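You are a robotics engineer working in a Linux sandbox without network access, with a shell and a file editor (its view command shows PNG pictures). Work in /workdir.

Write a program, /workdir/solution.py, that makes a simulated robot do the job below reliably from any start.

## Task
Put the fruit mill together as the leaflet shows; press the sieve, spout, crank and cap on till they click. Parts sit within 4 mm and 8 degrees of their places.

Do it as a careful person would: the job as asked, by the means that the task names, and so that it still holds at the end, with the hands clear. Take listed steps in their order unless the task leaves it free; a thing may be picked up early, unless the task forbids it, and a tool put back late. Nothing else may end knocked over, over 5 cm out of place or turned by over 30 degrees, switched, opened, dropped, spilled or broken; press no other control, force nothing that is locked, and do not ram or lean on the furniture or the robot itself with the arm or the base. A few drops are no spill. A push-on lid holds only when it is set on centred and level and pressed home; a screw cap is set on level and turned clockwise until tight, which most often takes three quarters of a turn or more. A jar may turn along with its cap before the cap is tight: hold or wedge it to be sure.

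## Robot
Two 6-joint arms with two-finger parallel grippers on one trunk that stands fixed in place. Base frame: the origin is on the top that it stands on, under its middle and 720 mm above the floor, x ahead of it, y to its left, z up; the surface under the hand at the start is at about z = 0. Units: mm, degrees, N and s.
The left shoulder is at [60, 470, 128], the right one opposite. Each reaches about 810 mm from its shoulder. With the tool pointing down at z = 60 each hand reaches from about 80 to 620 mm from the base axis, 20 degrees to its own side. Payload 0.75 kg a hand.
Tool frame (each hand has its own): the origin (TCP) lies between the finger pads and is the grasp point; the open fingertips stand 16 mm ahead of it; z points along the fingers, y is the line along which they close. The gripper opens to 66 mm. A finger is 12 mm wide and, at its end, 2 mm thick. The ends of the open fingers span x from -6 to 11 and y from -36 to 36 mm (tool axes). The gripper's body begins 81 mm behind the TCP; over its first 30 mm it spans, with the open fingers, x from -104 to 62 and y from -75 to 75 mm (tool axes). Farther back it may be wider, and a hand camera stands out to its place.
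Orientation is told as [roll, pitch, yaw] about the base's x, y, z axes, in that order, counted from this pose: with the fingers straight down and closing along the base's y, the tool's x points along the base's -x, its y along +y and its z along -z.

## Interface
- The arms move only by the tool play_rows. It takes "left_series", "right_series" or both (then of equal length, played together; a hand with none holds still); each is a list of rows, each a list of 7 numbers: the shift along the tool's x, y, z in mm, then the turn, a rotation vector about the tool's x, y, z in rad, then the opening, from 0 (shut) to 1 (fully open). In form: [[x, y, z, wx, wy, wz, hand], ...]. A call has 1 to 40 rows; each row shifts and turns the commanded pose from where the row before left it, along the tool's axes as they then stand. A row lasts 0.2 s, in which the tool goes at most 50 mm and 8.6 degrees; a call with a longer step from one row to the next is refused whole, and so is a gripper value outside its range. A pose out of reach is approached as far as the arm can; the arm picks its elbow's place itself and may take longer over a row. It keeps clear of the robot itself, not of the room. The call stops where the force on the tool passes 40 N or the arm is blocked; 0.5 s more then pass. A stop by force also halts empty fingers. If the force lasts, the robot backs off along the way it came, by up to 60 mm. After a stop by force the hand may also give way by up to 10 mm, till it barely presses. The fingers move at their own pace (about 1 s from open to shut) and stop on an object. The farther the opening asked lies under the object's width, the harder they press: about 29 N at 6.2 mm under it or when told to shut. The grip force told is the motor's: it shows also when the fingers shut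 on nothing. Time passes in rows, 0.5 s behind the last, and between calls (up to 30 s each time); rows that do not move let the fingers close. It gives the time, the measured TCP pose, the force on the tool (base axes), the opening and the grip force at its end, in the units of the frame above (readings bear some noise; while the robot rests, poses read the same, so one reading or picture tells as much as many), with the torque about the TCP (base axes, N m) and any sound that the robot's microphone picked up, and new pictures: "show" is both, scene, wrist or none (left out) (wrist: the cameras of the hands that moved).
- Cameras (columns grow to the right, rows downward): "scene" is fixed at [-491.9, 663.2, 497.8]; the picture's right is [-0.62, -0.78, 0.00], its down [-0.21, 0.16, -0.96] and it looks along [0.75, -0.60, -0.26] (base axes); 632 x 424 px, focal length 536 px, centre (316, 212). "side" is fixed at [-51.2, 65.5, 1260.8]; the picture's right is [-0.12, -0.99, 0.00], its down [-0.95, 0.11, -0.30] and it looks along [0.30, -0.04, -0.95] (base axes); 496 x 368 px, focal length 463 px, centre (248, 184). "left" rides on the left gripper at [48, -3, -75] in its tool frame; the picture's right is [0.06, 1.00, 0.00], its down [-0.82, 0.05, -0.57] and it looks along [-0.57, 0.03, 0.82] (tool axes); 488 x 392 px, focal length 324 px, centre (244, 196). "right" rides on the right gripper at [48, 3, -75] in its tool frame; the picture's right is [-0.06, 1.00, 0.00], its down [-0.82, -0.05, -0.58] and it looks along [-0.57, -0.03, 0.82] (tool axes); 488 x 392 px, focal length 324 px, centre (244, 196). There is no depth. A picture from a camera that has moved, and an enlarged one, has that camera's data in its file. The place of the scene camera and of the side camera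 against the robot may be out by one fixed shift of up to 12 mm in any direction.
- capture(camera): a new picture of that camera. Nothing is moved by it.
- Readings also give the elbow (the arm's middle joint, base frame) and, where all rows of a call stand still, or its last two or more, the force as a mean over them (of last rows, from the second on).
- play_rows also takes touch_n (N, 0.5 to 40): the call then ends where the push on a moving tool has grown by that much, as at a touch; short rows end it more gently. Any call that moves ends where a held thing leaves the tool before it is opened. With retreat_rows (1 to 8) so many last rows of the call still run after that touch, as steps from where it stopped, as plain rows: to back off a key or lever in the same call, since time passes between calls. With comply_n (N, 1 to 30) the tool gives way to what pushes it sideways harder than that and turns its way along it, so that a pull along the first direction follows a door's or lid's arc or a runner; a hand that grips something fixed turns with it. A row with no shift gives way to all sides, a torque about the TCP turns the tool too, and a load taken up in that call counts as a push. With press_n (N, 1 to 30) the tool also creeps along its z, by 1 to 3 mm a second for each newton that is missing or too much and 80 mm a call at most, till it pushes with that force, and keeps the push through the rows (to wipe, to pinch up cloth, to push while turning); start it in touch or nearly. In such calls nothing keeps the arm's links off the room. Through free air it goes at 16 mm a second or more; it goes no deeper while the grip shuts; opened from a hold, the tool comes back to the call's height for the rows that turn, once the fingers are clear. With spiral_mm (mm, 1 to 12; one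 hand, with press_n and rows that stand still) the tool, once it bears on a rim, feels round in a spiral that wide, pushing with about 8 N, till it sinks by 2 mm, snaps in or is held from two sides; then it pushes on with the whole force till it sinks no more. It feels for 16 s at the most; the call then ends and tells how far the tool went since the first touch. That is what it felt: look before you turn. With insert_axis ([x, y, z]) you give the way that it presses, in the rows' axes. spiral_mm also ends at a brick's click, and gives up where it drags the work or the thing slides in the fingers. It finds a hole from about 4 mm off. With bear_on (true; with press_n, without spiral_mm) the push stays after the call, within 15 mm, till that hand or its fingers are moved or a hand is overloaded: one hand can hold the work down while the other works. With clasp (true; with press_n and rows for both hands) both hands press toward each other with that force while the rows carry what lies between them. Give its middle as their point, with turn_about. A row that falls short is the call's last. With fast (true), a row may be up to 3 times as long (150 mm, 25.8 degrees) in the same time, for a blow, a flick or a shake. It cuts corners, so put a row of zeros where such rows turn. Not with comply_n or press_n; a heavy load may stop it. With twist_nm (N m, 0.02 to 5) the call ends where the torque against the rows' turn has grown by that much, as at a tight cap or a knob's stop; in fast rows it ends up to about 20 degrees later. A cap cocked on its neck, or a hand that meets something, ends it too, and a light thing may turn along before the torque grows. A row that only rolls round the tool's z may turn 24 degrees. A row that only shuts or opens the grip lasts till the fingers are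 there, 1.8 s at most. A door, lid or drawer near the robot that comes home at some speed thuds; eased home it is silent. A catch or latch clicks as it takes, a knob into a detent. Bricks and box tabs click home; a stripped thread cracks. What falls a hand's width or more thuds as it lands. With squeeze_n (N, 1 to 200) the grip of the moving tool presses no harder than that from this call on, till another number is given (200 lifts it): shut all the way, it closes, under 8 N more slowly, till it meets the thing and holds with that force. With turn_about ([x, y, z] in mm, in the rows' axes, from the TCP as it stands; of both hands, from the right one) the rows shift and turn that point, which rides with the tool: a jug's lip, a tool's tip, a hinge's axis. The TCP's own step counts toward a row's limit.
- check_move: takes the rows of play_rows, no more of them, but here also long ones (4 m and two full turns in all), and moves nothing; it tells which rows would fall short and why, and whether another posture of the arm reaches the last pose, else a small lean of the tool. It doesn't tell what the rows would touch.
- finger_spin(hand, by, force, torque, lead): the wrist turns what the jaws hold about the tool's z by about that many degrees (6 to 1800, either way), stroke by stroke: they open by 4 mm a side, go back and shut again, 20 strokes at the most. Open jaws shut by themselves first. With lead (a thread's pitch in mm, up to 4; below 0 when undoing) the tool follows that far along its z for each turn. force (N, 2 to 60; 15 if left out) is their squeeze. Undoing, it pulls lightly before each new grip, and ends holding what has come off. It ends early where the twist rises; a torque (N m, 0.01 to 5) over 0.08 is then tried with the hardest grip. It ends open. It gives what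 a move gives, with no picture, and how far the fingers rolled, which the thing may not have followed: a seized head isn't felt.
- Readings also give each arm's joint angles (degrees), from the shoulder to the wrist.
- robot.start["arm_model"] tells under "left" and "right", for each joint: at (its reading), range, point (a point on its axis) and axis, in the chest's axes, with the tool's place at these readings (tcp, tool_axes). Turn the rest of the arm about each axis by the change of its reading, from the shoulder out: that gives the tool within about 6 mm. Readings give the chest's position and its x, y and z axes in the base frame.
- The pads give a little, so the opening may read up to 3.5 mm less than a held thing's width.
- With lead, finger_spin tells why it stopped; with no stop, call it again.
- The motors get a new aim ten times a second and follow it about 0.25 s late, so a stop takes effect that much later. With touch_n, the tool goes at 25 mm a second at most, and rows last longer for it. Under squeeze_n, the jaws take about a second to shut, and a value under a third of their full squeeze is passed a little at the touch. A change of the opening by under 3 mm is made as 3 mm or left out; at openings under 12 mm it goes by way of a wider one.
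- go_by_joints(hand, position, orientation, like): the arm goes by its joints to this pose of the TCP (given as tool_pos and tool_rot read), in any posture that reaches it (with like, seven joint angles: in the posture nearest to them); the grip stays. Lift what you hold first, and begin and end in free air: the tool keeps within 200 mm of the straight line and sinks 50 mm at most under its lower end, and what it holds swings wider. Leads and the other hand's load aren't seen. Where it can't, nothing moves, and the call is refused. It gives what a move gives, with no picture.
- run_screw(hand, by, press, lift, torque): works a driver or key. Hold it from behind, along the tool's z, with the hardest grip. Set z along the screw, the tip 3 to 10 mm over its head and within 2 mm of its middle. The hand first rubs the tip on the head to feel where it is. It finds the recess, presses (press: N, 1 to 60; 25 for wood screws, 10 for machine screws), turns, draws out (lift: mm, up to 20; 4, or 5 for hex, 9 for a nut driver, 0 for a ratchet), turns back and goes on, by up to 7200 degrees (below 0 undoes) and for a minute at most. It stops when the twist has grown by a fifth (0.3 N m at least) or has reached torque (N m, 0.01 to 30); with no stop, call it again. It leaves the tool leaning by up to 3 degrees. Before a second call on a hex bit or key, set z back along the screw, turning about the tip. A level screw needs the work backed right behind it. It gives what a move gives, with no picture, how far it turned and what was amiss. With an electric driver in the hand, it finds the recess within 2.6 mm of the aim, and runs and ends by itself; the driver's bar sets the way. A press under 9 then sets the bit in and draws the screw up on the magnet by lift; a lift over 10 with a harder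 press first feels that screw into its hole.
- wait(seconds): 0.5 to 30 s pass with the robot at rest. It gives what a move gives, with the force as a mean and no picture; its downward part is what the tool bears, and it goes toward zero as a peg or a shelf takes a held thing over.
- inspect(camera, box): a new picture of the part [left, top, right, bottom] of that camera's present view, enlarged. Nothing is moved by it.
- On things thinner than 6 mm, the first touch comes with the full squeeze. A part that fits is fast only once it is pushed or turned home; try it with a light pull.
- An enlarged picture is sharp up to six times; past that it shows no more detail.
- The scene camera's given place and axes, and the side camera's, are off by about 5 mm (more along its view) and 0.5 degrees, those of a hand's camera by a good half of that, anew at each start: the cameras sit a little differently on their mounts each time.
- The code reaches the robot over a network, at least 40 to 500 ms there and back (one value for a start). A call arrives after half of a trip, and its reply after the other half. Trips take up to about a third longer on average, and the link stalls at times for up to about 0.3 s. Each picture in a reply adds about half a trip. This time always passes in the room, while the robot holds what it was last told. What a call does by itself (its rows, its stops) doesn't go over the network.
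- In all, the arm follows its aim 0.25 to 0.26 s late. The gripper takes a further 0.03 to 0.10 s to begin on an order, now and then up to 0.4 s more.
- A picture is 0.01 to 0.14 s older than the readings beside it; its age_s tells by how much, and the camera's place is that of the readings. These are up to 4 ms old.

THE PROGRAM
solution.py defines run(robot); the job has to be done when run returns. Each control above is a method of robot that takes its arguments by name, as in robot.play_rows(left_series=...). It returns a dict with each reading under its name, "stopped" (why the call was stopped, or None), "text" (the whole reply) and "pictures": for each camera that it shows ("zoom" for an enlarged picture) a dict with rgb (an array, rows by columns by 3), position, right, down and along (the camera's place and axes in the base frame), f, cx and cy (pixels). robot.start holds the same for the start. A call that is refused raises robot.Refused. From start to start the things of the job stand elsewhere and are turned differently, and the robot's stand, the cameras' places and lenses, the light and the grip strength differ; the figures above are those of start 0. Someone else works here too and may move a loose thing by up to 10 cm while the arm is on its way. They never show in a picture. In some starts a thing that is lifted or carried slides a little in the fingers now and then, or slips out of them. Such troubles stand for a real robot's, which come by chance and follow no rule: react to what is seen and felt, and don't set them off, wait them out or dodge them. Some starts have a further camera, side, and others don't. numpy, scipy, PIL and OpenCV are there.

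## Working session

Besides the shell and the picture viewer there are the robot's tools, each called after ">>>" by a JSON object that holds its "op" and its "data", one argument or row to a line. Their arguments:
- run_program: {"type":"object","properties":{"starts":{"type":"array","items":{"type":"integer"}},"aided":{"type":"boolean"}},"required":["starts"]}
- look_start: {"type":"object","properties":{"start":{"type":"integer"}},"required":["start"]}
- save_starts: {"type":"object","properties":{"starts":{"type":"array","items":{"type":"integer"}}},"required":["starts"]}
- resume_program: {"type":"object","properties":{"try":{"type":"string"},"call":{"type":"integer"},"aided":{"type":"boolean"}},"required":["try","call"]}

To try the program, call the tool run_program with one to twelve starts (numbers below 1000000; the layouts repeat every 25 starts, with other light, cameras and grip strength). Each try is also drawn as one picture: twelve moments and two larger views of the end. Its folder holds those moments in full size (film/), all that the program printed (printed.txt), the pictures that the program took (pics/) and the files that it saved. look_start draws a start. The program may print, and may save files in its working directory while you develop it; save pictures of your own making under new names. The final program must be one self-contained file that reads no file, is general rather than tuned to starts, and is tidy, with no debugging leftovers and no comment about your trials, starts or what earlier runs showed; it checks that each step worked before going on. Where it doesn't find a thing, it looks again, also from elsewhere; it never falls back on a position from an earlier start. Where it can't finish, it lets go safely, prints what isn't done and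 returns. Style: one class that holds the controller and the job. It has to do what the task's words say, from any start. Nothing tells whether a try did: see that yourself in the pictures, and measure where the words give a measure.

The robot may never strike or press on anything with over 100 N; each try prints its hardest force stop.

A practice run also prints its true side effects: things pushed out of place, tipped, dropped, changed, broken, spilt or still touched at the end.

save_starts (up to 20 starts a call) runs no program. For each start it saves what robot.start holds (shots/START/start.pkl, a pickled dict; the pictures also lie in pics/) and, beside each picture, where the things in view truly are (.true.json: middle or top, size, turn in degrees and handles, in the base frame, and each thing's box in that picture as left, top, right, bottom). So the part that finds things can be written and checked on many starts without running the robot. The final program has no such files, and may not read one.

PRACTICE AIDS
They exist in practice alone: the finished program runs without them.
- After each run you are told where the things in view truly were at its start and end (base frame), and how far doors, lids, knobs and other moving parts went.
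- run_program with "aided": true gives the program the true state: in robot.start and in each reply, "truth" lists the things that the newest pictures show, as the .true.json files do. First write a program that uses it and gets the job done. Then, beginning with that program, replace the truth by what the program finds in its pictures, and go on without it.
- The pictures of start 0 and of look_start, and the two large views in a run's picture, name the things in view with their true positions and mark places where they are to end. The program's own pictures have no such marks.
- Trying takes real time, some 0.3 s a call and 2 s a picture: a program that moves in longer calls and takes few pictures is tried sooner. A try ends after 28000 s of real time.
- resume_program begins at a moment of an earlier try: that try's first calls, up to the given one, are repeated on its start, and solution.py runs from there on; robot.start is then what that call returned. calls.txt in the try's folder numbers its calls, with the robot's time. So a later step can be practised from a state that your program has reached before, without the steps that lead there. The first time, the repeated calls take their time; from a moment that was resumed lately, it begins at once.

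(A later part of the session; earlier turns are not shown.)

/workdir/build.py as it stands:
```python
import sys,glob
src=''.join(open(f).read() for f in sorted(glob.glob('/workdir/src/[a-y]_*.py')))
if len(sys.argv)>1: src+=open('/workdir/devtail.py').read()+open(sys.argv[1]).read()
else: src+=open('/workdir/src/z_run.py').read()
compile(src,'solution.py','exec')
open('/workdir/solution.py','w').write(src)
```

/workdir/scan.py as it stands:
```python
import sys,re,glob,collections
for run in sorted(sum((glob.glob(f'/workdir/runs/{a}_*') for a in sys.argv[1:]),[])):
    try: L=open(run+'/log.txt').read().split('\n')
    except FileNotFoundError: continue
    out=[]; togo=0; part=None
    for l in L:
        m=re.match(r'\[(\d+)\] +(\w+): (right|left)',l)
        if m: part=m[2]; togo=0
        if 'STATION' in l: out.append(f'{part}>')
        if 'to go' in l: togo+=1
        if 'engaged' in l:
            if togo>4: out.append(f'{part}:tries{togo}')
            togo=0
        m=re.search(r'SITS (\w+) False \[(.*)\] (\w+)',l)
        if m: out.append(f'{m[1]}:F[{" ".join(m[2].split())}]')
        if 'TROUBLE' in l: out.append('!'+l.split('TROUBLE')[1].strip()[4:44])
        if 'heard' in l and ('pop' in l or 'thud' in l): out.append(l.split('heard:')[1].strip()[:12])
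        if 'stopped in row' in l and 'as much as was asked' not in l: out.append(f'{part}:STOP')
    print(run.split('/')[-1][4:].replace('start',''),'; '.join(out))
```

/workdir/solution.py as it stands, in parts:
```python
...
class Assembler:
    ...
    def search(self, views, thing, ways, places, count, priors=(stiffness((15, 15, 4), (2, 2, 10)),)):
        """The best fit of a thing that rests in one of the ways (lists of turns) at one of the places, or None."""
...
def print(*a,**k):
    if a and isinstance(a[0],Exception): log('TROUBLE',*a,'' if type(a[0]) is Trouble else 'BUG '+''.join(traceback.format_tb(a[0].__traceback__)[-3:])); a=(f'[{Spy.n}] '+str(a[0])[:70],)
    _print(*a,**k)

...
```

>>> {"op": "run_program", "data": {
  "starts": [287,288,289,290,291,310]
}}

```text
start 287: the program ran to its end; ended at 1190 s after 446 calls; force stops 0; side effects: none; picture: runs/076_start287/film.png
truly, at the start (base frame, mm): pulp bowl middle [393.0, -213.0, 24.0], turned -27.0 degrees; peel cup middle [186.0, -151.0, 26.0], turned -83.0 degrees; auger middle [93.0, 63.0, 40.0], turned -94.0 degrees; mill seal middle [261.0, 142.0, 40.0], turned -11.0 degrees; brass collar middle [248.0, 87.0, 40.0], turned -123.0 degrees; hopper middle [450.0, -463.0, 31.0], turned -143.0 degrees; pusher middle [15.0, -269.0, 49.0], turned -125.0 degrees; cone sieve middle [172.0, 116.0, 40.0], turned 90.0 degrees; peel spout middle [175.0, 15.0, 40.0], turned 90.0 degrees; crank middle [302.0, 14.0, 41.0], turned 2.0 degrees; crank cap middle [328.0, 99.0, 40.0], turned 95.0 degrees; leaflet middle [584.0, 552.0, 133.0], turned -90.0 degrees; press handle middle [365.0, 362.0, 17.0], turned -90.0 degrees; cross beam middle [440.0, 322.0, 31.0],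 turned -90.0 degrees; drain disc middle [280.0, 372.0, 13.0], turned -90.0 degrees; hopper holder middle [315.0, -441.0, 11.0], turned -78.0 degrees
truly, at the end (base frame, mm): pulp bowl middle [304.0, -216.0, 32.0], turned 75.0 degrees; peel cup middle [304.0, -292.0, 34.0], turned 37.0 degrees; auger middle [305.0, -156.0, 104.0], turned 180.0 degrees; mill seal middle [305.0, -167.0, 104.0], turned -1.0 degrees; brass collar middle [305.0, -94.0, 104.0], turned -180.0 degrees; hopper middle [305.0, -137.0, 168.0], turned -152.0 degrees; pusher middle [305.0, -136.0, 186.0], turned -164.0 degrees; cone sieve middle [305.0, -214.0, 105.0], turned 0.0 degrees; peel spout middle [305.0, -264.0, 105.0], turned 3.0 degrees; crank middle [303.0, -56.0, 72.0], turned -2.0 degrees; crank cap middle [305.0, -63.0, 104.0], turned -179.0 degrees; hopper holder middle [315.0, -441.0, 11.0], turned -78.0 degrees; spindle middle [285.0, 257.0, 65.0], turned -90.0 degrees; drain disc middle [280.0, 372.0, 13.0], turned -90.0 degrees; press handle middle [365.0, 362.0, 17.0], turned -90.0 degrees; washer middle [195.0, 382.0, 19.0], turned -90.0 degrees
The mill is put together.
calls 446 real 677

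start 288: the program ran to its end; ended at 956 s after 432 calls; force stops 0; side effects: none; picture: runs/076_start288/film.png
truly, at the start (base frame, mm): pulp bowl middle [127.0, -192.0, 24.0], turned -80.0 degrees; peel cup middle [210.0, -341.0, 26.0], turned -30.0 degrees; auger middle [177.0, 84.0, 40.0], turned -100.0 degrees; mill seal middle [352.0, 146.0, 40.0], turned -17.0 degrees; brass collar middle [333.0, 93.0, 40.0], turned -128.0 degrees; hopper middle [396.0, -346.0, 37.0], turned 88.0 degrees; pusher middle [438.0, -117.0, 49.0], turned -65.0 degrees; cone sieve middle [261.0, 129.0, 40.0], turned 85.0 degrees; peel spout middle [254.0, 28.0, 40.0], turned 84.0 degrees; crank middle [381.0, 15.0, 41.0], turned -4.0 degrees; crank cap middle [414.0, 97.0, 40.0], turned 90.0 degrees; spindle middle [285.0, 257.0, 65.0], turned -90.0 degrees; drying rack middle [305.0, 75.0, 17.0], turned -94.0 degrees; wing nut middle [200.0, 254.0, 19.0], turned -90.0 degrees; wing nut middle [365.0, 254.0, 19.0], turned -90.0 degrees; washer middle [195.0, 317.0, 19.0], turned -90.0 degrees
truly, at the end (base frame, mm): pulp bowl middle [303.0, -216.0, 32.0], turned 161.0 degrees; peel cup middle [304.0, -292.0, 34.0], turned 40.0 degrees; auger middle [305.0, -156.0, 104.0], turned 180.0 degrees; mill seal middle [305.0, -167.0, 104.0], turned 0.0 degrees; brass collar middle [305.0, -93.0, 104.0], turned -180.0 degrees; hopper middle [305.0, -137.0, 168.0], turned 92.0 degrees; pusher middle [306.0, -138.0, 186.0], turned -155.0 degrees; cone sieve middle [305.0, -214.0, 105.0], turned 4.0 degrees; peel spout middle [305.0, -264.0, 105.0], turned 3.0 degrees; crank middle [303.0, -56.0, 72.0], turned -3.0 degrees; crank cap middle [305.0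, -63.0, 104.0], turned -179.0 degrees; spindle middle [285.0, 257.0, 65.0], turned -90.0 degrees; drain disc middle [280.0, 372.0, 13.0], turned -90.0 degrees; hopper holder middle [375.0, -455.0, 11.0], turned -90.0 degrees; washer middle [195.0, 382.0, 19.0], turned -90.0 degrees; parts board middle [318.0, 322.0, 20.0], turned -90.0 degrees
The mill is put together.
calls 432 real 586

start 289: the program ran to its end; ended at 987 s after 457 calls; force stops 0; side effects: none; picture: runs/076_start289/film.png
truly, at the start (base frame, mm): pulp bowl middle [414.0, -315.0, 24.0], turned 94.0 degrees; peel cup middle [213.0, -438.0, 26.0], turned 21.0 degrees; auger middle [136.0, -5.0, 40.0], turned -72.0 degrees; mill seal middle [261.0, 131.0, 40.0], turned 11.0 degrees; brass collar middle [270.0, 75.0, 40.0], turned -100.0 degrees; hopper middle [219.0, -347.0, 31.0], turned -62.0 degrees; pusher middle [543.0, -403.0, 49.0], turned 23.0 degrees; cone sieve middle [189.0, 73.0, 40.0], turned 112.0 degrees; peel spout middle [230.0, -19.0, 40.0], turned 112.0 degrees; crank middle [348.0, 29.0, 41.0], turned 24.0 degrees; crank cap middle [339.0, 117.0, 40.0], turned 118.0 degrees; drying rack middle [253.0, 46.0, 17.0], turned -66.0 degrees; spindle middle [285.0, 257.0, 65.0], turned -90.0 degrees; hopper holder middle [375.0, -455.0, 11.0], turned -90.0 degrees; wing nut middle [365.0, 254.0, 19.0], turned -90.0 degrees; wing nut middle [200.0, 254.0, 19.0], turned -90.0 degrees
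truly, at the end (base frame, mm): pulp bowl middle [306.0, -216.0, 32.0], turned -164.0 degrees; peel cup middle [306.0, -292.0, 34.0], turned 101.0 degrees; auger middle [305.0, -156.0, 104.0], turned 180.0 degrees; mill seal middle [305.0, -167.0, 104.0], turned -74.0 degrees; brass collar middle [305.0, -94.0, 104.0], turned 180.0 degrees; hopper middle [305.0, -136.0, 168.0], turned -172.0 degrees; pusher middle [304.0, -136.0, 186.0], turned 24.0 degrees; cone sieve middle [305.0, -214.0, 105.0], turned 0.0 degrees; peel spout middle [305.0, -264.0, 105.0], turned 179.0 degrees; crank middle [303.0, -56.0, 72.0], turned -2.0 degrees; crank cap middle [305.0, -63.0, 104.0], turned -154.0 degrees; spindle middle [285.0, 257.0, 65.0], turned -90.0 degrees; drain disc middle [280.0, 372.0, 13.0], turned -90.0 degrees; press handle middle [365.0, 362.0, 17.0], turned -90.0 degrees; hopper holder middle [375.0, -455.0, 11.0], turned -90.0 degrees; washer middle [195.0, 382.0, 19.0], turned -90.0 degrees
The mill is put together.
calls 457 real 598

start 290: the program ran to its end; ended at 1139 s after 484 calls; force stops 0; side effects: none; picture: runs/076_start290/film.png
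truly, at the start (base frame, mm): pulp bowl middle [113.0, -228.0, 24.0], turned -69.0 degrees; peel cup middle [168.0, -103.0, 26.0], turned -48.0 degrees; auger middle [236.0, 101.0, 40.0], turned -96.0 degrees; mill seal middle [406.0, 176.0, 40.0], turned -13.0 degrees; brass collar middle [391.0, 121.0, 40.0], turned -124.0 degrees; hopper middle [305.0, -310.0, 45.0], turned 135.0 degrees; pusher middle [487.0, -203.0, 16.0], turned 100.0 degrees; cone sieve middle [316.0, 151.0, 40.0], turned 89.0 degrees; peel spout middle [317.0, 50.0, 40.0], turned 88.0 degrees; crank middle [444.0, 47.0, 41.0], turned 0.0 degrees; crank cap middle [471.0, 131.0, 40.0], turned 94.0 degrees; spindle middle [335.0, 257.0, 65.0], turned -90.0 degrees; drying rack middle [364.0, 100.0, 17.0], turned -90.0 degrees; wing nut middle [250.0, 254.0, 19.0], turned -90.0 degrees; wing nut middle [415.0, 254.0, 19.0], turned -90.0 degrees; washer middle [245.0, 317.0, 19.0], turned -90.0 degrees
truly, at the end (base frame, mm): pulp bowl middle [354.0, -216.0, 32.0], turned -48.0 degrees; peel cup middle [355.0, -292.0, 34.0], turned 53.0 degrees; auger middle [355.0, -156.0, 104.0], turned -180.0 degrees; mill seal middle [355.0, -167.0, 104.0], turned 180.0 degrees; brass collar middle [355.0, -94.0, 104.0], turned -180.0 degrees; hopper middle [356.0, -136.0, 168.0], turned 25.0 degrees; pusher middle [356.0, -135.0, 186.0], turned -170.0 degrees; cone sieve middle [355.0, -214.0, 105.0], turned 180.0 degrees; peel spout middle [355.0, -264.0, 105.0], turned 161.0 degrees; crank middle [354.0, -56.0, 72.0], turned -3.0 degrees; crank cap middle [355.0, -63.0, 104.0], turned -179.0 degrees; washer middle [245.0, 382.0, 19.0], turned -90.0 degrees; spindle middle [335.0, 257.0, 65.0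], turned -90.0 degrees; drain disc middle [330.0, 372.0, 13.0], turned -90.0 degrees; hopper holder middle [425.0, -455.0, 11.0], turned -90.0 degrees; washer middle [245.0, 317.0, 19.0], turned -90.0 degrees
[96] the cup is not where it was seen
The mill is put together.
calls 484 real 666

start 291: the program ran to its end; ended at 890 s after 414 calls; force stops 0; side effects: none; picture: runs/076_start291/film.png
truly, at the start (base frame, mm): pulp bowl middle [226.0, -429.0, 24.0], turned -86.0 degrees; peel cup middle [201.0, -155.0, 26.0], turned 80.0 degrees; auger middle [143.0, 42.0, 40.0], turned -96.0 degrees; mill seal middle [313.0, 115.0, 40.0], turned -13.0 degrees; brass collar middle [298.0, 60.0, 40.0], turned -125.0 degrees; hopper middle [404.0, -344.0, 45.0], turned 170.0 degrees; pusher middle [124.0, -306.0, 49.0], turned -179.0 degrees; cone sieve middle [223.0, 91.0, 40.0], turned 88.0 degrees; peel spout middle [222.0, -10.0, 40.0], turned 88.0 degrees; crank middle [350.0, -15.0, 41.0], turned -1.0 degrees; crank cap middle [378.0, 69.0, 40.0], turned 93.0 degrees; leaflet middle [634.0, 502.0, 133.0], turned -90.0 degrees; press handle middle [415.0, 312.0, 17.0], turned -90.0 degrees; drain disc middle [330.0, 322.0, 13.0], turned -90.0 degrees; hopper holder middle [425.0, -505.0, 11.0], turned -90.0 degrees; spindle middle [335.0, 207.0, 65.0], turned -90.0 degrees
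truly, at the end (base frame, mm): pulp bowl middle [356.0, -266.0, 32.0], turned 81.0 degrees; peel cup middle [357.0, -342.0, 34.0], turned 150.0 degrees; auger middle [355.0, -205.0, 104.0], turned -180.0 degrees; mill seal middle [355.0, -217.0, 104.0], turned -179.0 degrees; brass collar middle [355.0, -144.0, 104.0], turned -180.0 degrees; hopper middle [356.0, -185.0, 168.0], turned -116.0 degrees; pusher middle [356.0, -184.0, 186.0], turned 41.0 degrees; cone sieve middle [355.0, -264.0, 105.0], turned 0.0 degrees; peel spout middle [355.0, -314.0, 105.0], turned 175.0 degrees; crank middle [354.0, -106.0, 72.0], turned -2.0 degrees; crank cap middle [355.0, -113.0, 104.0], turned 0.0 degrees; washer middle [245.0, 332.0, 19.0], turned -90.0 degrees; hopper holder middle [425.0, -505.0, 11.0], turned -90.0 degrees; drain disc middle [330.0, 322.0, 13.0], turned -90.0 degrees; spindle middle [335.0, 207.0, 65.0], turned -90.0 degrees; press handle middle [415.0, 312.0, 17.0], turned -90.0 degrees
The mill is put together.
calls 414 real 542

start 310: the program ran to its end; ended at 1137 s after 459 calls; force stops 0; side effects: none; picture: runs/076_start310/film.png
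truly, at the start (base frame, mm): pulp bowl middle [206.0, -398.0, 24.0], turned 50.0 degrees; peel cup middle [196.0, -149.0, 26.0], turned 138.0 degrees; auger middle [226.0, 42.0, 40.0], turned -94.0 degrees; mill seal middle [393.0, 122.0, 40.0], turned -11.0 degrees; brass collar middle [380.0, 67.0, 40.0], turned -122.0 degrees; hopper middle [395.0, -381.0, 34.0], turned -55.0 degrees; pusher middle [430.0, -236.0, 49.0], turned -6.0 degrees; cone sieve middle [304.0, 95.0, 40.0], turned 91.0 degrees; peel spout middle [308.0, -6.0, 40.0], turned 90.0 degrees; crank middle [435.0, -5.0, 41.0], turned 2.0 degrees; crank cap middle [460.0, 80.0, 40.0], turned 96.0 degrees; drying rack middle [354.0, 46.0, 17.0], turned -88.0 degrees; spindle middle [335.0, 257.0, 65.0], turned -90.0 degrees; wing nut middle [250.0, 254.0, 19.0], turned -90.0 degrees; hopper holder middle [425.0, -455.0, 11.0], turned -90.0 degrees; wing nut middle [415.0, 254.0, 19.0], turned -90.0 degrees
truly, at the end (base frame, mm): pulp bowl middle [354.0, -217.0, 32.0], turned -132.0 degrees; peel cup middle [356.0, -293.0, 34.0], turned 118.0 degrees; auger middle [355.0, -156.0, 104.0], turned -180.0 degrees; mill seal middle [355.0, -167.0, 104.0], turned -180.0 degrees; brass collar middle [355.0, -94.0, 104.0], turned 180.0 degrees; hopper middle [356.0, -135.0, 168.0], turned 102.0 degrees; pusher middle [356.0, -134.0, 186.0], turned 39.0 degrees; cone sieve middle [355.0, -214.0, 105.0], turned 177.0 degrees; peel spout middle [355.0, -264.0, 105.0], turned 173.0 degrees; crank middle [353.0, -56.0, 72.0], turned -2.0 degrees; crank cap middle [355.0, -63.0, 104.0], turned -172.0 degrees; washer middle [245.0, 382.0, 19.0], turned -90.0 degrees; spindle middle [335.0, 257.0, 65.0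], turned -90.0 degrees; drain disc middle [330.0, 372.0, 13.0], turned -90.0 degrees; press handle middle [415.0, 362.0, 17.0], turned -90.0 degrees; washer middle [245.0, 317.0, 19.0], turned -90.0 degrees
The mill is put together.
calls 459 real 670
```

```bash
cd /workdir && python3 scan.py 075 076; cp -r src src_v10; python3 build.py && cp solution.py final_076.py && awk 'length>120{print FNR}' solution.py; python3 - <<'E'
import ast,re,collections
s=open('/workdir/solution.py').read(); t=ast.parse(s)
names=[n.name for n in ast.walk(t) if isinstance(n,ast.FunctionDef)]
consts=[x.id for n in t.body if isinstance(n,ast.Assign) for tg in n.targets for x in ast.walk(tg) if isinstance(x,ast.Name)]
imps=[(a.asname or a.name) for n in t.body if isinstance(n,(ast.Import,ast.ImportFrom)) for a in n.names]
print('unused',[n for n in names+consts+imps if len(re.findall(r'\b'+n+r'\b',s))<2])
print('classes',[n.name for n in ast.walk(t) if isinstance(n,ast.ClassDef)], 'lines',s.count('\n'))
print([l.strip() for l in s.split('\n') if re.search(r'open\(|pickle|truth|trial|layout|TODO|debug|earlier|print\(',l)])
print(s[:1900]); print(s[-200:])
E
python3 -m pyflakes solution.py 2>&1 | head
```

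```text
280 collar>
281 cup>
282 hopper>
283 
284 
286 
287 
288 
289 hopper>
290 hopper>; !cup is not where it was seen; crank:F[1.1 4.2 8.7]; pusher>
291 hopper>
310 hopper>
unused ['__init__']
classes ['Assembler'] lines 2378
['def trial(stops):', 'best = trial([])', 'best = max(best, trial(ways[k]), key=lambda t: t[0])', '"""The best fit of a large thing whose print has edges too; it takes more trials and more views."""', 'print(trouble)', 'print(trouble)', 'print(trouble)', "print('Not done: ' + ', '.join(undone) if undone else 'The mill is put together.')", 'print(trouble)']
"""Puts the fruit mill together with a two-armed robot.

The hand cameras find each thing by laying the edges of its model on the pictures. Views of the mill, which is fixed,
also measure the errors of the arms' readings. Each part is then fetched, lined up with its seat by sight, put on and,
where it has to click, pressed till the click is heard. Every step is checked, and the next one is chosen from what was
seen, so a part that has been moved or has slipped is looked for and taken again.
"""
import itertools
import re
from types import SimpleNamespace as Bag

import cv2
import numpy as np
from scipy.spatial import ConvexHull
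from scipy.spatial.transform import Rotation

# ---------------------------------------------------------------- rigid motions
EX, EY, EZ = np.eye(3)


def vec(*values):
    return np.array(values, float)


def unit(v):
    v = np.asarray(v, float)
    return v / np.maximum(np.linalg.norm(v, axis=-1, keepdims=True), 1e-12)


def norm(v):
    return float(np.linalg.norm(v))


def rotation(rotvec):
    return cv2.Rodrigues(np.asarray(rotvec, float))[0]


def rotvec(R):
    return Rotation.from_matrix(R).as_rotvec()


def about(axis, degrees):
    return rotation(unit(axis) * np.radians(degrees))


def angle(a, b):
    return float(np.degrees(np.arctan2(norm(np.cross(a, b)), np.dot(a, b))))


def swing(a, b):
    """The least rotation that takes direction a to direction b."""
    axis = np.cross(a, b)
    return about(axis if norm(axis) > 1e-9 else np.cross(a, EX + 0.3 * EY), angle(a, b))


def pose(p=(0, 0, 0), R=None):
    T = np.eye(4)
    T[:3, 3] = p
    if R is not None:
        T[:3, :3] = R
    return T


def inverse(T):
    return pose(-T[:3, :3].T @ T[:3, 3], T[:3, :3].T)


def apply(T, points):
    return np.asarray(points, float) @ T[:3, :3].T + T[:3, 3]


def nudge(step, pivot):
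    """The motion that turns by step[3:] (rad) about piv
 except Exception as trouble:
                print(trouble)
            else:
                self.assemble()
                break
        self.finish()


def run(robot):
    Assembler(robot).run()
python3.13: No module named pyflakes
```

```bash
cd /workdir && grep -n -i "trial\|earlier run\|start [0-9]" solution.py; grep -n "more trials" src/*; wc solution.py; cmp solution.py final_076.py && echo same
```

```text
1236:    def trial(stops):
1252:    best = trial([])
1263:        best = max(best, trial(ways[k]), key=lambda t: t[0])
1655:        """The best fit of a large thing whose print has edges too; it takes more trials and more views."""
src/f_job.py:284:        """The best fit of a large thing whose print has edges too; it takes more trials and more views."""
  2378  15702 122611 solution.py
same
```

```bash
cd /workdir && sed -i 's/it takes more trials and more views\./it takes more attempts and more views./' src/f_job.py && python3 build.py && diff solution.py final_076.py; python3 -c "import ast,sys; ast.parse(open('solution.py').read())" && cp solution.py final_077.py; grep -n "#" solution.py | head -80
```

```text
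1655c1655
<         """The best fit of a large thing whose print has edges too; it takes more attempts and more views."""
---
>         """The best fit of a large thing whose print has edges too; it takes more trials and more views."""
17:# ---------------------------------------------------------------- rigid motions
94:# ---------------------------------------------------------------- solids and the edges that they show
252:# ---------------------------------------------------------------- pictures, and fitting solids to their edges
495:# Against the table's colour: the mean and spread of log(r / g) and log(b / g), and the range of log(g).
649:# ---------------------------------------------------------------- the things of the job (mm)
650:# Mill frame: origin on the table under the column, x toward the mouth. A part's z is its axis.
788:# ---------------------------------------------------------------- distances, for keeping clear
873:# ---------------------------------------------------------------- the arms (lengths in mm, joints in rad)
882:BASE_GUARD = [(0, 0), (118, 0), (118, 95), (106, 125), (106, 200), (0, 200)]  # the robot keeps its hands out of this
883:SLACK = np.radians([0.05, 0.8, 0.4, 0.05, 0.1, 0])  # how far friction keeps each joint behind its command
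884:STIFFNESS = vec(2.3, 2.8, 4.5, 0.8, 1.5, 0.4) * np.degrees(1000)  # N mm / rad
885:SHAKE = np.radians([0, 0, 0, 0, 0, 1.5])  # a flick of the wrist makes the motors take up a small change of aim
1075:# ---------------------------------------------------------------- how each part is held and put on
1376:# Lookouts: bearing and distance from the shoulder, height, the fingers' tilt and the camera's turn.
1416:    # ------------------------------------------------------------ moving
1553:    # ------------------------------------------------------------ looking
1789:    # ------------------------------------------------------------ planning
1929:    # ------------------------------------------------------------ taking a part
2050:    # ------------------------------------------------------------ putting a part on
2249:    # ------------------------------------------------------------ the job
```

>>> {"op": "run_program", "data": {
  "starts": [292,293,294,296,297,298]
}}

```text
start 292: the program ran to its end; ended at 1534 s after 615 calls; force stops 12, the hardest at 40 N; side effects: none; picture: runs/077_start292/film.png
truly, at the start (base frame, mm): pulp bowl middle [130.0, -162.0, 24.0], turned -88.0 degrees; peel cup middle [429.0, -174.0, 26.0], turned -80.0 degrees; auger middle [131.0, 75.0, 40.0], turned -94.0 degrees; mill seal middle [299.0, 155.0, 40.0], turned -11.0 degrees; brass collar middle [286.0, 100.0, 40.0], turned -122.0 degrees; hopper middle [139.0, -325.0, 37.0], turned 135.0 degrees; pusher middle [430.0, -365.0, 49.0], turned -12.0 degrees; cone sieve middle [210.0, 128.0, 40.0], turned 90.0 degrees; peel spout middle [213.0, 27.0, 40.0], turned 90.0 degrees; crank middle [341.0, 27.0, 41.0], turned 2.0 degrees; crank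 cap middle [365.0, 112.0, 40.0], turned 96.0 degrees; drying rack middle [259.0, 79.0, 17.0], turned -88.0 degrees; spindle middle [285.0, 257.0, 65.0], turned -90.0 degrees; leaflet middle [584.0, -160.0, 133.0], turned -90.0 degrees; hopper holder middle [375.0, -455.0, 11.0], turned -90.0 degrees; wing nut middle [200.0, 254.0, 19.0], turned -90.0 degrees
truly, at the end (base frame, mm): pulp bowl middle [306.0, -215.0, 32.0], turned -66.0 degrees; peel cup middle [306.0, -291.0, 34.0], turned -23.0 degrees; auger middle [305.0, -156.0, 104.0], turned 180.0 degrees; mill seal middle [305.0, -167.0, 104.0], turned -180.0 degrees; brass collar middle [305.0, -94.0, 104.0], turned -180.0 degrees; hopper middle [304.0, -136.0, 168.0], turned 26.0 degrees; pusher middle [303.0, -136.0, 186.0], turned 140.0 degrees; cone sieve middle [305.0, -214.0, 105.0], turned 0.0 degrees; peel spout middle [305.0, -264.0, 105.0], turned 176.0 degrees; crank middle [304.0, -56.0, 72.0], turned -3.0 degrees; crank cap middle [305.0, -63.0, 104.0], turned -179.0 degrees; spindle middle [285.0, 257.0, 65.0], turned -90.0 degrees; drain disc middle [280.0, 372.0, 13.0], turned -90.0 degrees; hopper holder middle [375.0, -455.0, 11.0], turned -90.0 degrees; press handle middle [365.0, 362.0, 17.0], turned -90.0 degrees; washer middle [195.0, 382.0, 19.0], turned -90.0 degrees
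The mill is put together.

start 293: the program ran to its end; ended at 985 s after 435 calls; force stops 0; side effects: none; picture: runs/077_start293/film.png
truly, at the start (base frame, mm): pulp bowl middle [152.0, -276.0, 24.0], turned -126.0 degrees; peel cup middle [270.0, -323.0, 26.0], turned 46.0 degrees; auger middle [180.0, -59.0, 40.0], turned -94.0 degrees; mill seal middle [348.0, 21.0, 40.0], turned -11.0 degrees; brass collar middle [334.0, -35.0, 40.0], turned -122.0 degrees; hopper middle [230.0, -578.0, 37.0], turned 61.0 degrees; pusher middle [346.0, -449.0, 57.0], turned 131.0 degrees; cone sieve middle [258.0, -6.0, 40.0], turned 90.0 degrees; peel spout middle [262.0, -107.0, 40.0], turned 90.0 degrees; crank middle [389.0, -107.0, 41.0], turned 2.0 degrees; crank cap middle [414.0, -22.0, 40.0], turned 95.0 degrees; press basket middle [295.0, 587.0, 38.0], turned -90.0 degrees; leaflet middle [634.0, 402.0, 133.0], turned -90.0 degrees; juice pan middle [441.0, 602.0, 12.0], turned -90.0 degrees; leaflet middle [589.0, -305.0, 133.0], turned -88.0 degrees; pressing plate middle [365.0, 694.0, 16.0], turned -90.0 degrees
truly, at the end (base frame, mm): pulp bowl middle [355.0, -364.0, 32.0], turned 65.0 degrees; peel cup middle [356.0, -441.0, 34.0], turned -93.0 degrees; auger middle [355.0, -306.0, 104.0], turned -180.0 degrees; mill seal middle [355.0, -317.0, 104.0], turned 171.0 degrees; brass collar middle [355.0, -244.0, 104.0], turned -180.0 degrees; hopper middle [355.0, -286.0, 168.0], turned 27.0 degrees; pusher middle [354.0, -287.0, 186.0], turned -159.0 degrees; cone sieve middle [355.0, -364.0, 105.0], turned 179.0 degrees; peel spout middle [355.0, -414.0, 105.0], turned 175.0 degrees; crank middle [354.0, -206.0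, 72.0], turned -4.0 degrees; crank cap middle [355.0, -213.0, 104.0], turned -4.0 degrees; press basket middle [295.0, 587.0, 38.0], turned -90.0 degrees; juice beaker middle [250.0, 677.0, 21.0], turned -90.0 degrees; juice pan middle [441.0, 602.0, 12.0], turned -90.0 degrees; hopper holder middle [425.0, -605.0, 11.0], turned -90.0 degrees; washer middle [245.0, 232.0, 19.0], turned -90.0 degrees
The mill is put together.

start 294: the program ran to its end; ended at 1003 s after 449 calls; force stops 0; side effects: none; picture: runs/077_start294/film.png
truly, at the start (base frame, mm): pulp bowl middle [228.0, -455.0, 24.0], turned 174.0 degrees; peel cup middle [212.0, -168.0, 26.0], turned 162.0 degrees; auger middle [202.0, 12.0, 40.0], turned -98.0 degrees; mill seal middle [375.0, 79.0, 40.0], turned -15.0 degrees; brass collar middle [358.0, 24.0, 40.0], turned -127.0 degrees; hopper middle [451.0, -407.0, 31.0], turned -131.0 degrees; pusher middle [341.0, -265.0, 57.0], turned -13.0 degrees; cone sieve middle [284.0, 59.0, 40.0], turned 86.0 degrees; peel spout middle [280.0, -42.0, 40.0], turned 86.0 degrees; crank middle [407.0, -52.0, 41.0], turned -3.0 degrees; crank cap middle [438.0, 31.0, 40.0], turned 91.0 degrees; washer middle [245.0, 332.0, 19.0], turned -90.0 degrees; drain disc middle [330.0, 322.0, 13.0], turned -90.0 degrees; spindle middle [335.0, 207.0, 65.0], turned -90.0 degrees; press basket middle [295.0, 687.0, 38.0], turned -90.0 degrees; press handle middle [415.0, 312.0, 17.0], turned -90.0 degrees
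truly, at the end (base frame, mm): pulp bowl middle [353.0, -266.0, 32.0], turned 17.0 degrees; peel cup middle [354.0, -342.0, 34.0], turned 82.0 degrees; auger middle [355.0, -206.0, 104.0], turned -180.0 degrees; mill seal middle [355.0, -217.0, 104.0], turned 0.0 degrees; brass collar middle [355.0, -144.0, 104.0], turned -180.0 degrees; hopper middle [355.0, -187.0, 168.0], turned -132.0 degrees; pusher middle [355.0, -187.0, 186.0], turned -123.0 degrees; cone sieve middle [355.0, -264.0, 105.0], turned 166.0 degrees; peel spout middle [355.0, -314.0, 105.0], turned 6.0 degrees; crank middle [353.0, -106.0, 72.0], turned -2.0 degrees; crank cap middle [355.0, -113.0, 104.0], turned -1.0 degrees; washer middle [245.0, 332.0, 19.0], turned -90.0 degrees; drain disc middle [330.0, 322.0, 13.0], turned -90.0 degrees; hopper holder middle [428.0, -514.0, 11.0], turned -87.0 degrees; spindle middle [335.0, 207.0, 65.0], turned -90.0 degrees; press basket middle [295.0, 687.0, 38.0], turned -90.0 degrees
The mill is put together.

start 296: the program ran to its end; ended at 887 s after 393 calls; force stops 0; side effects: none; picture: runs/077_start296/film.png
truly, at the start (base frame, mm): pulp bowl middle [222.0, -405.0, 24.0], turned -24.0 degrees; peel cup middle [219.0, -216.0, 26.0], turned -94.0 degrees; auger middle [199.0, 31.0, 40.0], turned -92.0 degrees; mill seal middle [364.0, 116.0, 40.0], turned -9.0 degrees; brass collar middle [352.0, 60.0, 40.0], turned -121.0 degrees; hopper middle [576.0, -560.0, 31.0], turned 167.0 degrees; pusher middle [453.0, -381.0, 49.0], turned -145.0 degrees; cone sieve middle [275.0, 86.0, 40.0], turned 92.0 degrees; peel spout middle [282.0, -15.0, 40.0], turned 92.0 degrees; crank middle [409.0, -11.0, 41.0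], turned 4.0 degrees; crank cap middle [431.0, 75.0, 40.0], turned 97.0 degrees; hopper holder middle [465.0, -480.0, 11.0], turned -89.0 degrees; leaflet middle [634.0, 502.0, 133.0], turned -90.0 degrees; press handle middle [415.0, 312.0, 17.0], turned -90.0 degrees; washer middle [245.0, 332.0, 19.0], turned -90.0 degrees; cross beam middle [490.0, 272.0, 31.0], turned -90.0 degrees
truly, at the end (base frame, mm): pulp bowl middle [353.0, -266.0, 32.0], turned 101.0 degrees; peel cup middle [356.0, -342.0, 34.0], turned -74.0 degrees; auger middle [355.0, -205.0, 104.0], turned -180.0 degrees; mill seal middle [355.0, -217.0, 104.0], turned 180.0 degrees; brass collar middle [355.0, -143.0, 104.0], turned 180.0 degrees; hopper middle [355.0, -186.0, 168.0], turned -79.0 degrees; pusher middle [355.0, -185.0, 186.0], turned 104.0 degrees; cone sieve middle [355.0, -264.0, 105.0], turned 1.0 degrees; peel spout middle [355.0, -314.0, 105.0], turned 179.0 degrees; crank middle [353.0, -106.0, 72.0], turned -3.0 degrees; crank cap middle [355.0, -113.0, 104.0], turned -180.0 degrees; drain disc middle [330.0, 322.0, 13.0], turned -90.0 degrees; hopper holder middle [465.0, -480.0, 11.0], turned -89.0 degrees; spindle middle [335.0, 207.0, 65.0], turned -90.0 degrees; press handle middle [415.0, 312.0, 17.0], turned -90.0 degrees; washer middle [245.0, 267.0, 19.0], turned -90.0 degrees
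the hopper is not where it was seen
The mill is put together.

start 297: the program ran to its end; ended at 970 s after 442 calls; force stops 0; side effects: none; picture: runs/077_start297/film.png
truly, at the start (base frame, mm): pulp bowl middle [222.0, -335.0, 24.0], turned 18.0 degrees; peel cup middle [218.0, -223.0, 26.0], turned 132.0 degrees; auger middle [199.0, -57.0, 40.0], turned -91.0 degrees; mill seal middle [362.0, 30.0, 40.0], turned -8.0 degrees; brass collar middle [352.0, -26.0, 40.0], turned -120.0 degrees; hopper middle [412.0, -517.0, 45.0], turned 48.0 degrees; pusher middle [470.0, -374.0, 49.0], turned 23.0 degrees; cone sieve middle [275.0, -1.0, 40.0], turned 93.0 degrees; peel spout middle [283.0, -102.0, 40.0], turned 93.0 degrees; crank middle [410.0, -95.0, 41.0], turned 5.0 degrees; crank cap middle [431.0, -9.0, 40.0], turned 98.0 degrees; press basket middle [295.0, 637.0, 38.0], turned -90.0 degrees; washer middle [245.0, 282.0, 19.0], turned -90.0 degrees; hopper holder middle [337.0, -537.0, 11.0], turned -80.0 degrees; drain disc middle [330.0, 272.0, 13.0], turned -90.0 degrees; leaflet middle [625.0, -257.0, 133.0], turned -88.0 degrees
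truly, at the end (base frame, mm): pulp bowl middle [354.0, -314.0, 32.0], turned 151.0 degrees; peel cup middle [355.0, -391.0, 34.0], turned 51.0 degrees; auger middle [355.0, -256.0, 104.0], turned -180.0 degrees; mill seal middle [355.0, -267.0, 104.0], turned -112.0 degrees; brass collar middle [355.0, -194.0, 104.0], turned -180.0 degrees; hopper middle [354.0, -237.0, 168.0], turned 0.0 degrees; pusher middle [353.0, -238.0, 186.0], turned -147.0 degrees; cone sieve middle [355.0, -314.0, 105.0], turned 4.0 degrees; peel spout middle [355.0, -364.0, 105.0], turned 179.0 degrees; crank middle [353.0, -156.0, 72.0], turned -2.0 degrees; crank cap middle [355.0, -163.0, 104.0], turned -163.0 degrees; hopper holder middle [337.0, -537.0, 11.0], turned -80.0 degrees; washer middle [245.0, 282.0, 19.0], turned -90.0 degrees; drain disc middle [330.0, 272.0, 13.0], turned -90.0 degrees; press handle middle [415.0, 262.0, 17.0], turned -90.0 degrees; spindle middle [335.0, 157.0, 65.0], turned -90.0 degrees
The mill is put together.

start 298: the program ran to its end; ended at 919 s after 428 calls; force stops 0; side effects: none; picture: runs/077_start298/film.png
truly, at the start (base frame, mm): pulp bowl middle [394.0, -444.0, 24.0], turned -105.0 degrees; peel cup middle [157.0, -269.0, 26.0], turned 115.0 degrees; auger middle [136.0, -71.0, 40.0], turned -88.0 degrees; mill seal middle [295.0, 25.0, 40.0], turned -5.0 degrees; brass collar middle [287.0, -32.0, 40.0], turned -117.0 degrees; hopper middle [569.0, -552.0, 37.0], turned -71.0 degrees; pusher middle [231.0, -368.0, 49.0], turned 16.0 degrees; cone sieve middle [209.0, -10.0, 40.0], turned 96.0 degrees; peel spout middle [222.0, -111.0, 40.0], turned 96.0 degrees; crank middle [349.0, -98.0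, 41.0], turned 7.0 degrees; crank cap middle [365.0, -11.0, 40.0], turned 101.0 degrees; press basket middle [245.0, 637.0, 38.0], turned -90.0 degrees; leaflet middle [584.0, 452.0, 133.0], turned -90.0 degrees; drain disc middle [280.0, 272.0, 13.0], turned -90.0 degrees; washer middle [195.0, 282.0, 19.0], turned -90.0 degrees; press handle middle [365.0, 262.0, 17.0], turned -90.0 degrees
truly, at the end (base frame, mm): pulp bowl middle [306.0, -316.0, 32.0], turned -48.0 degrees; peel cup middle [305.0, -391.0, 34.0], turned 116.0 degrees; auger middle [305.0, -256.0, 104.0], turned 180.0 degrees; mill seal middle [305.0, -266.0, 104.0], turned -179.0 degrees; brass collar middle [305.0, -194.0, 104.0], turned 180.0 degrees; hopper middle [304.0, -236.0, 168.0], turned -38.0 degrees; pusher middle [303.0, -237.0, 186.0], turned -63.0 degrees; cone sieve middle [305.0, -314.0, 105.0], turned 178.0 degrees; peel spout middle [305.0, -364.0, 105.0], turned 168.0 degrees; crank middle [306.0, -156.0, 72.0], turned -175.0 degrees; crank cap middle [305.0, -163.0, 104.0], turned -170.0 degrees; press basket middle [245.0, 637.0, 38.0], turned -90.0 degrees; hopper holder middle [375.0, -555.0, 11.0], turned -90.0 degrees; leaflet middle [584.0, 452.0, 133.0], turned -90.0 degrees; drain disc middle [280.0, 272.0, 13.0], turned -90.0 degrees; washer middle [195.0, 282.0, 19.0], turned -90.0 degrees
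The mill is put together.
```

```bash
cd /workdir && ls runs/077_start292 | head; cat runs/077_start292/printed.txt; wc runs/077_start292/calls.txt; head -5 runs/077_start292/calls.txt | cut -c1-300; grep -n -i "stop\|force" runs/077_start292/calls.txt | cut -c1-260 | head -40
```

```text
calls.txt
film
film.png
pics
printed.txt
solution.py
The mill is put together.
  615  2460 13302 runs/077_start292/calls.txt
1 5.0 s play_rows
2 8.1 s play_rows
3 9.2 s go_by_joints
4 11.0 s play_rows
5 11.4 s capture
```

View /workdir/runs/077_start292/film.png

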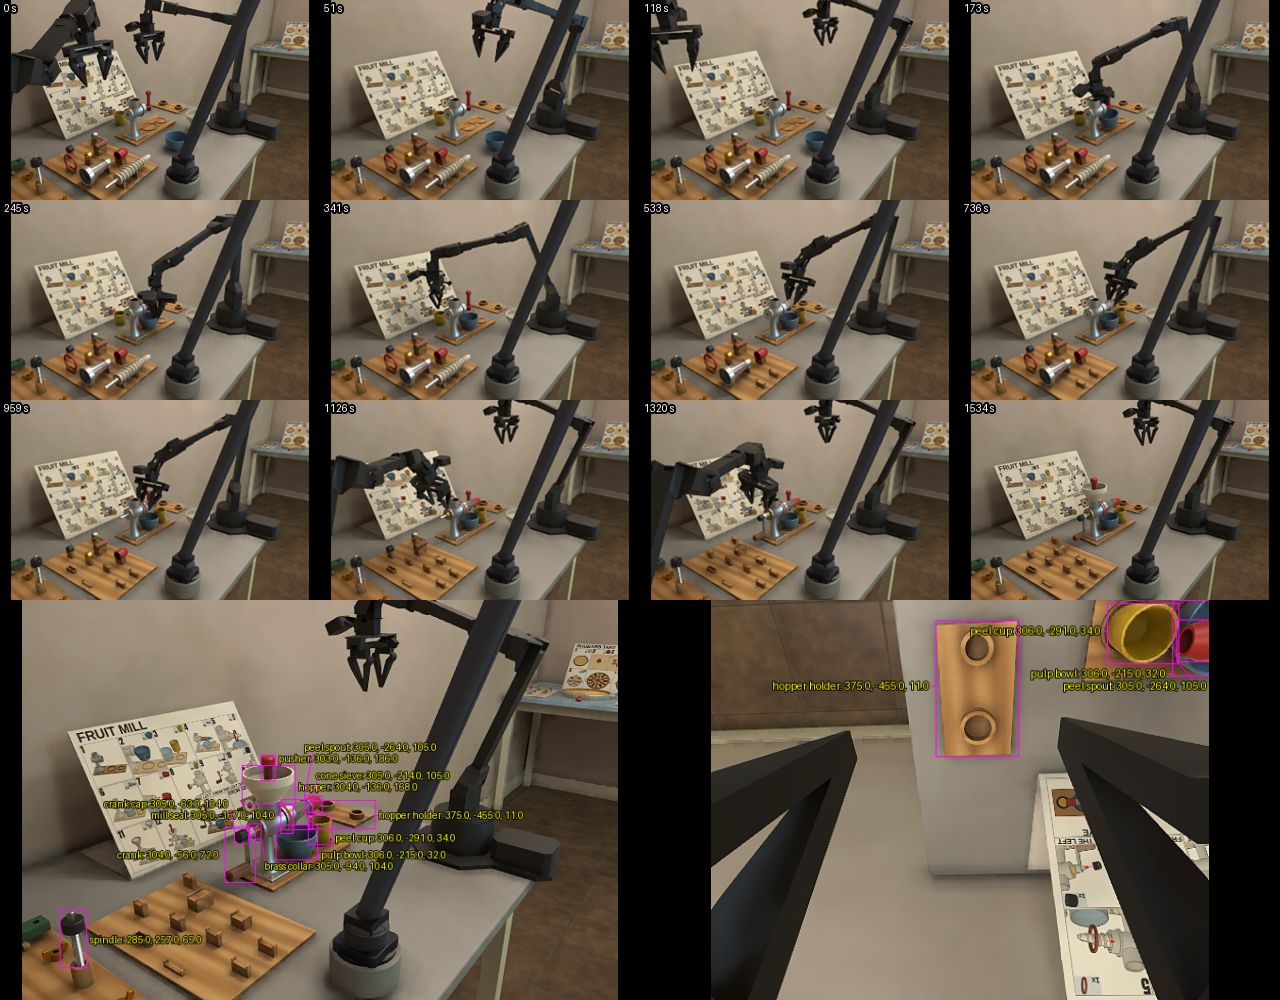

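```bash
cd /workdir && cat raw2.py; ls runs/077_start292/pics | wc -l; awk 'NR>=60 && NR<=330 {printf "%s:%s:%s  ", $1,$2,substr($4,1,6)}' runs/077_start292/calls.txt; echo; cat x14.py | head -120
```

```text
import sys,glob
from PIL import Image,ImageDraw
# raw2.py RUN cols width from to  (raw hand pictures by call number, from calls.txt)
run=glob.glob(f'/workdir/runs/{sys.argv[1]}*')[0]; cols,w,a,b=map(int,sys.argv[2:6])
caps=[int(l.split()[0]) for l in open(run+'/calls.txt') if 'capture' in l]
fs=sorted((f for f in glob.glob(run+'/pics/*.png') if not f.split('/')[-1].startswith('000')),key=lambda f:int(f.split('/')[-1].split('_')[0]))[-len(caps):]
ims=[]
for n,f in zip(caps,fs):
    if a<=n<=b:
        i=Image.open(f).convert('RGB'); i=i.rotate(180) if 'scene' not in f and 'side' not in f else i
        i=i.resize((w,round(w*i.height/i.width)),Image.LANCZOS); ImageDraw.Draw(i).text((2,2),str(n),fill=(0,255,0)); ims.append(i)
h=max(i.height for i in ims); W=Image.new('RGB',(w*min(cols,len(ims)),h*((len(ims)+cols-1)//cols)))
for k,i in enumerate(ims): W.paste(i,(k%cols*w,k//cols*h))
W.save('/workdir/pics/m.png'); print(W.size)
320
60:176.1:play_r  61:179.2:play_r  62:182.0:play_r  63:182.4:captur  64:185.4:play_r  65:188.2:play_r  66:191.1:play_r  67:193.9:play_r  68:196.0:play_r  69:196.4:captur  70:199.4:play_r  71:202.6:play_r  72:205.3:play_r  73:205.7:captur  74:211.1:play_r  75:211.5:captur  76:216.3:play_r  77:216.7:captur  78:219.7:play_r  79:222.6:play_r  80:223.0:captur  81:226.9:play_r  82:227.3:captur  83:230.7:play_r  84:233.3:play_r  85:233.7:captur  86:234.3:captur  87:236.4:play_r  88:239.7:play_r  89:242.6:play_r  90:245.4:play_r  91:248.5:play_r  92:250.6:play_r  93:251.0:captur  94:254.4:play_r  95:257.6:play_r  96:260.3:play_r  97:260.7:captur  98:266.5:play_r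  99:266.9:captur  100:271.6:play_r  101:272.0:captur  102:275.3:play_r  103:282.6:play_r  104:283.0:captur  105:287.1:play_r  106:290.1:play_r  107:290.5:captur  108:294.3:play_r  109:297.2:play_r  110:300.3:play_r  111:302.9:play_r  112:303.3:captur  113:304.0:captur  114:305.9:play_r  115:309.0:play_r  116:312.0:play_r  117:314.0:play_r  118:314.4:captur  119:317.4:play_r  120:320.6:play_r  121:323.3:play_r  122:323.6:captur  123:329.4:play_r  124:329.9:captur  125:334.6:play_r  126:335.0:captur  127:337.5:play_r  128:341.0:play_r  129:341.3:captur  130:345.3:play_r  131:348.1:play_r  132:351.3:play_r  133:354.4:play_r  134:357.5:play_r  135:357.8:captur  136:361.5:play_r  137:364.4:play_r  138:367.3:play_r  139:370.4:play_r  140:373.4:play_r  141:376.3:play_r  142:379.2:play_r  143:382.0:play_r  144:384.5:play_r  145:384.9:captur  146:388.5:play_r  147:388.8:captur  148:394.0:play_r  149:394.3:captur  150:397.7:play_r  151:398.1:captur  152:401.0:play_r  153:403.1:play_r  154:403.4:captur  155:406.6:play_r  156:409.9:play_r  157:412.2:play_r  158:412.5:captur  159:418.2:play_r  160:418.6:captur  161:423.5:play_r  162:423.8:captur  163:426.6:play_r  164:432.1:play_r  165:432.6:captur  166:436.6:play_r  167:439.6:play_r  168:440.0:captur  169:443.8:play_r  170:446.6:play_r  171:449.6:play_r  172:452.5:play_r  173:455.4:play_r  174:458.5:play_r  175:461.4:play_r  176:464.2:play_r  177:466.7:play_r  178:467.2:captur  179:470.7:play_r  180:471.0:captur  181:479.6:play_r  182:480.0:captur  183:483.4:play_r  184:486.2:play_r  185:486.6:captur  186:489.6:play_r  187:492.1:play_r  188:492.4:captur  189:497.0:play_r  190:499.9:play_r  191:502.9:play_r  192:505.8:play_r  193:508.0:play_r  194:508.4:captur  195:511.7:play_r  196:514.7:play_r  197:517.2:play_r  198:517.6:captur  199:521.3:play_r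  200:523.8:play_r  201:524.2:captur  202:527.6:play_r  203:530.5:play_r  204:533.4:play_r  205:536.3:play_r  206:538.9:play_r  207:539.2:captur  208:542.6:play_r  209:545.4:play_r  210:548.3:play_r  211:551.2:play_r  212:553.7:play_r  213:554.1:captur  214:557.4:play_r  215:560.3:play_r  216:563.2:play_r  217:566.0:play_r  218:568.3:play_r  219:568.7:captur  220:571.9:play_r  221:574.7:play_r  222:577.6:play_r  223:580.5:play_r  224:582.5:play_r  225:582.9:captur  226:586.2:play_r  227:589.1:play_r  228:592.1:play_r  229:595.0:play_r  230:597.3:play_r  231:597.7:captur  232:601.2:play_r  233:603.4:play_r  234:604.0:captur  235:607.3:play_r  236:610.1:play_r  237:613.0:play_r  238:615.9:play_r  239:618.1:play_r  240:618.6:captur  241:622.0:play_r  242:624.9:play_r  243:627.7:play_r  244:630.6:play_r  245:632.8:play_r  246:633.2:captur  247:636.9:play_r  248:639.7:play_r  249:642.6:play_r  250:645.5:play_r  251:647.5:play_r  252:647.8:captur  253:651.2:play_r  254:654.0:play_r  255:656.9:play_r  256:659.8:play_r  257:662.0:play_r  258:662.4:captur  259:665.6:play_r  260:668.5:play_r  261:671.5:play_r  262:674.4:play_r  263:676.0:play_r  264:676.5:captur  265:680.0:play_r  266:682.8:play_r  267:685.7:play_r  268:688.7:play_r  269:690.4:play_r  270:690.8:captur  271:694.5:play_r  272:697.3:play_r  273:700.2:play_r  274:703.1:play_r  275:705.0:play_r  276:705.4:captur  277:708.7:play_r  278:711.8:play_r  279:714.9:play_r  280:718.2:play_r  281:720.4:play_r  282:720.7:captur  283:724.1:play_r  284:727.2:play_r  285:730.3:play_r  286:733.4:play_r  287:735.7:play_r  288:736.1:captur  289:739.5:play_r  290:742.3:play_r  291:745.2:play_r  292:748.0:play_r  293:750.6:play_r  294:751.0:captur  295:754.6:play_r  296:757.7:play_r  297:760.9:play_r  298:763.7:play_r  299:766.0:play_r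  300:766.4:captur  301:770.5:play_r  302:772.6:play_r  303:775.9:play_r  304:778.4:play_r  305:778.8:captur  306:781.4:play_r  307:782.5:go_by_  308:784.6:play_r  309:785.0:captur  310:788.7:play_r  311:789.1:captur  312:792.6:play_r  313:795.5:play_r  314:797.8:play_r  315:798.1:captur  316:798.7:captur  317:801.0:play_r  318:803.2:play_r  319:806.5:play_r  320:809.0:play_r  321:809.4:captur  322:811.9:play_r  323:817.5:play_r  324:818.0:captur  325:821.8:play_r  326:824.7:play_r  327:827.6:play_r  328:830.6:play_r  329:831.0:captur  330:834.8:play_r  
def _draw_on(j,r,a):
    global DRAW
    DRAW=True
    log('SURVEY mill',j.mill.T[:3,3].round(),j.mill.T[:3,0].round(2),' '.join(f'{t.name} {None if t.T is None else apply(t.T,t.middle).round().astype(int)}' for t in j.things.values() if t.cradle is None))
wrap('survey',None,_draw_on)
def main(job):
    job.run()
SETBACKS=5
```

```bash
cd /workdir && python3 raw2.py 077_start292 6 260 60 200
```

```text
(1560, 1463)
```

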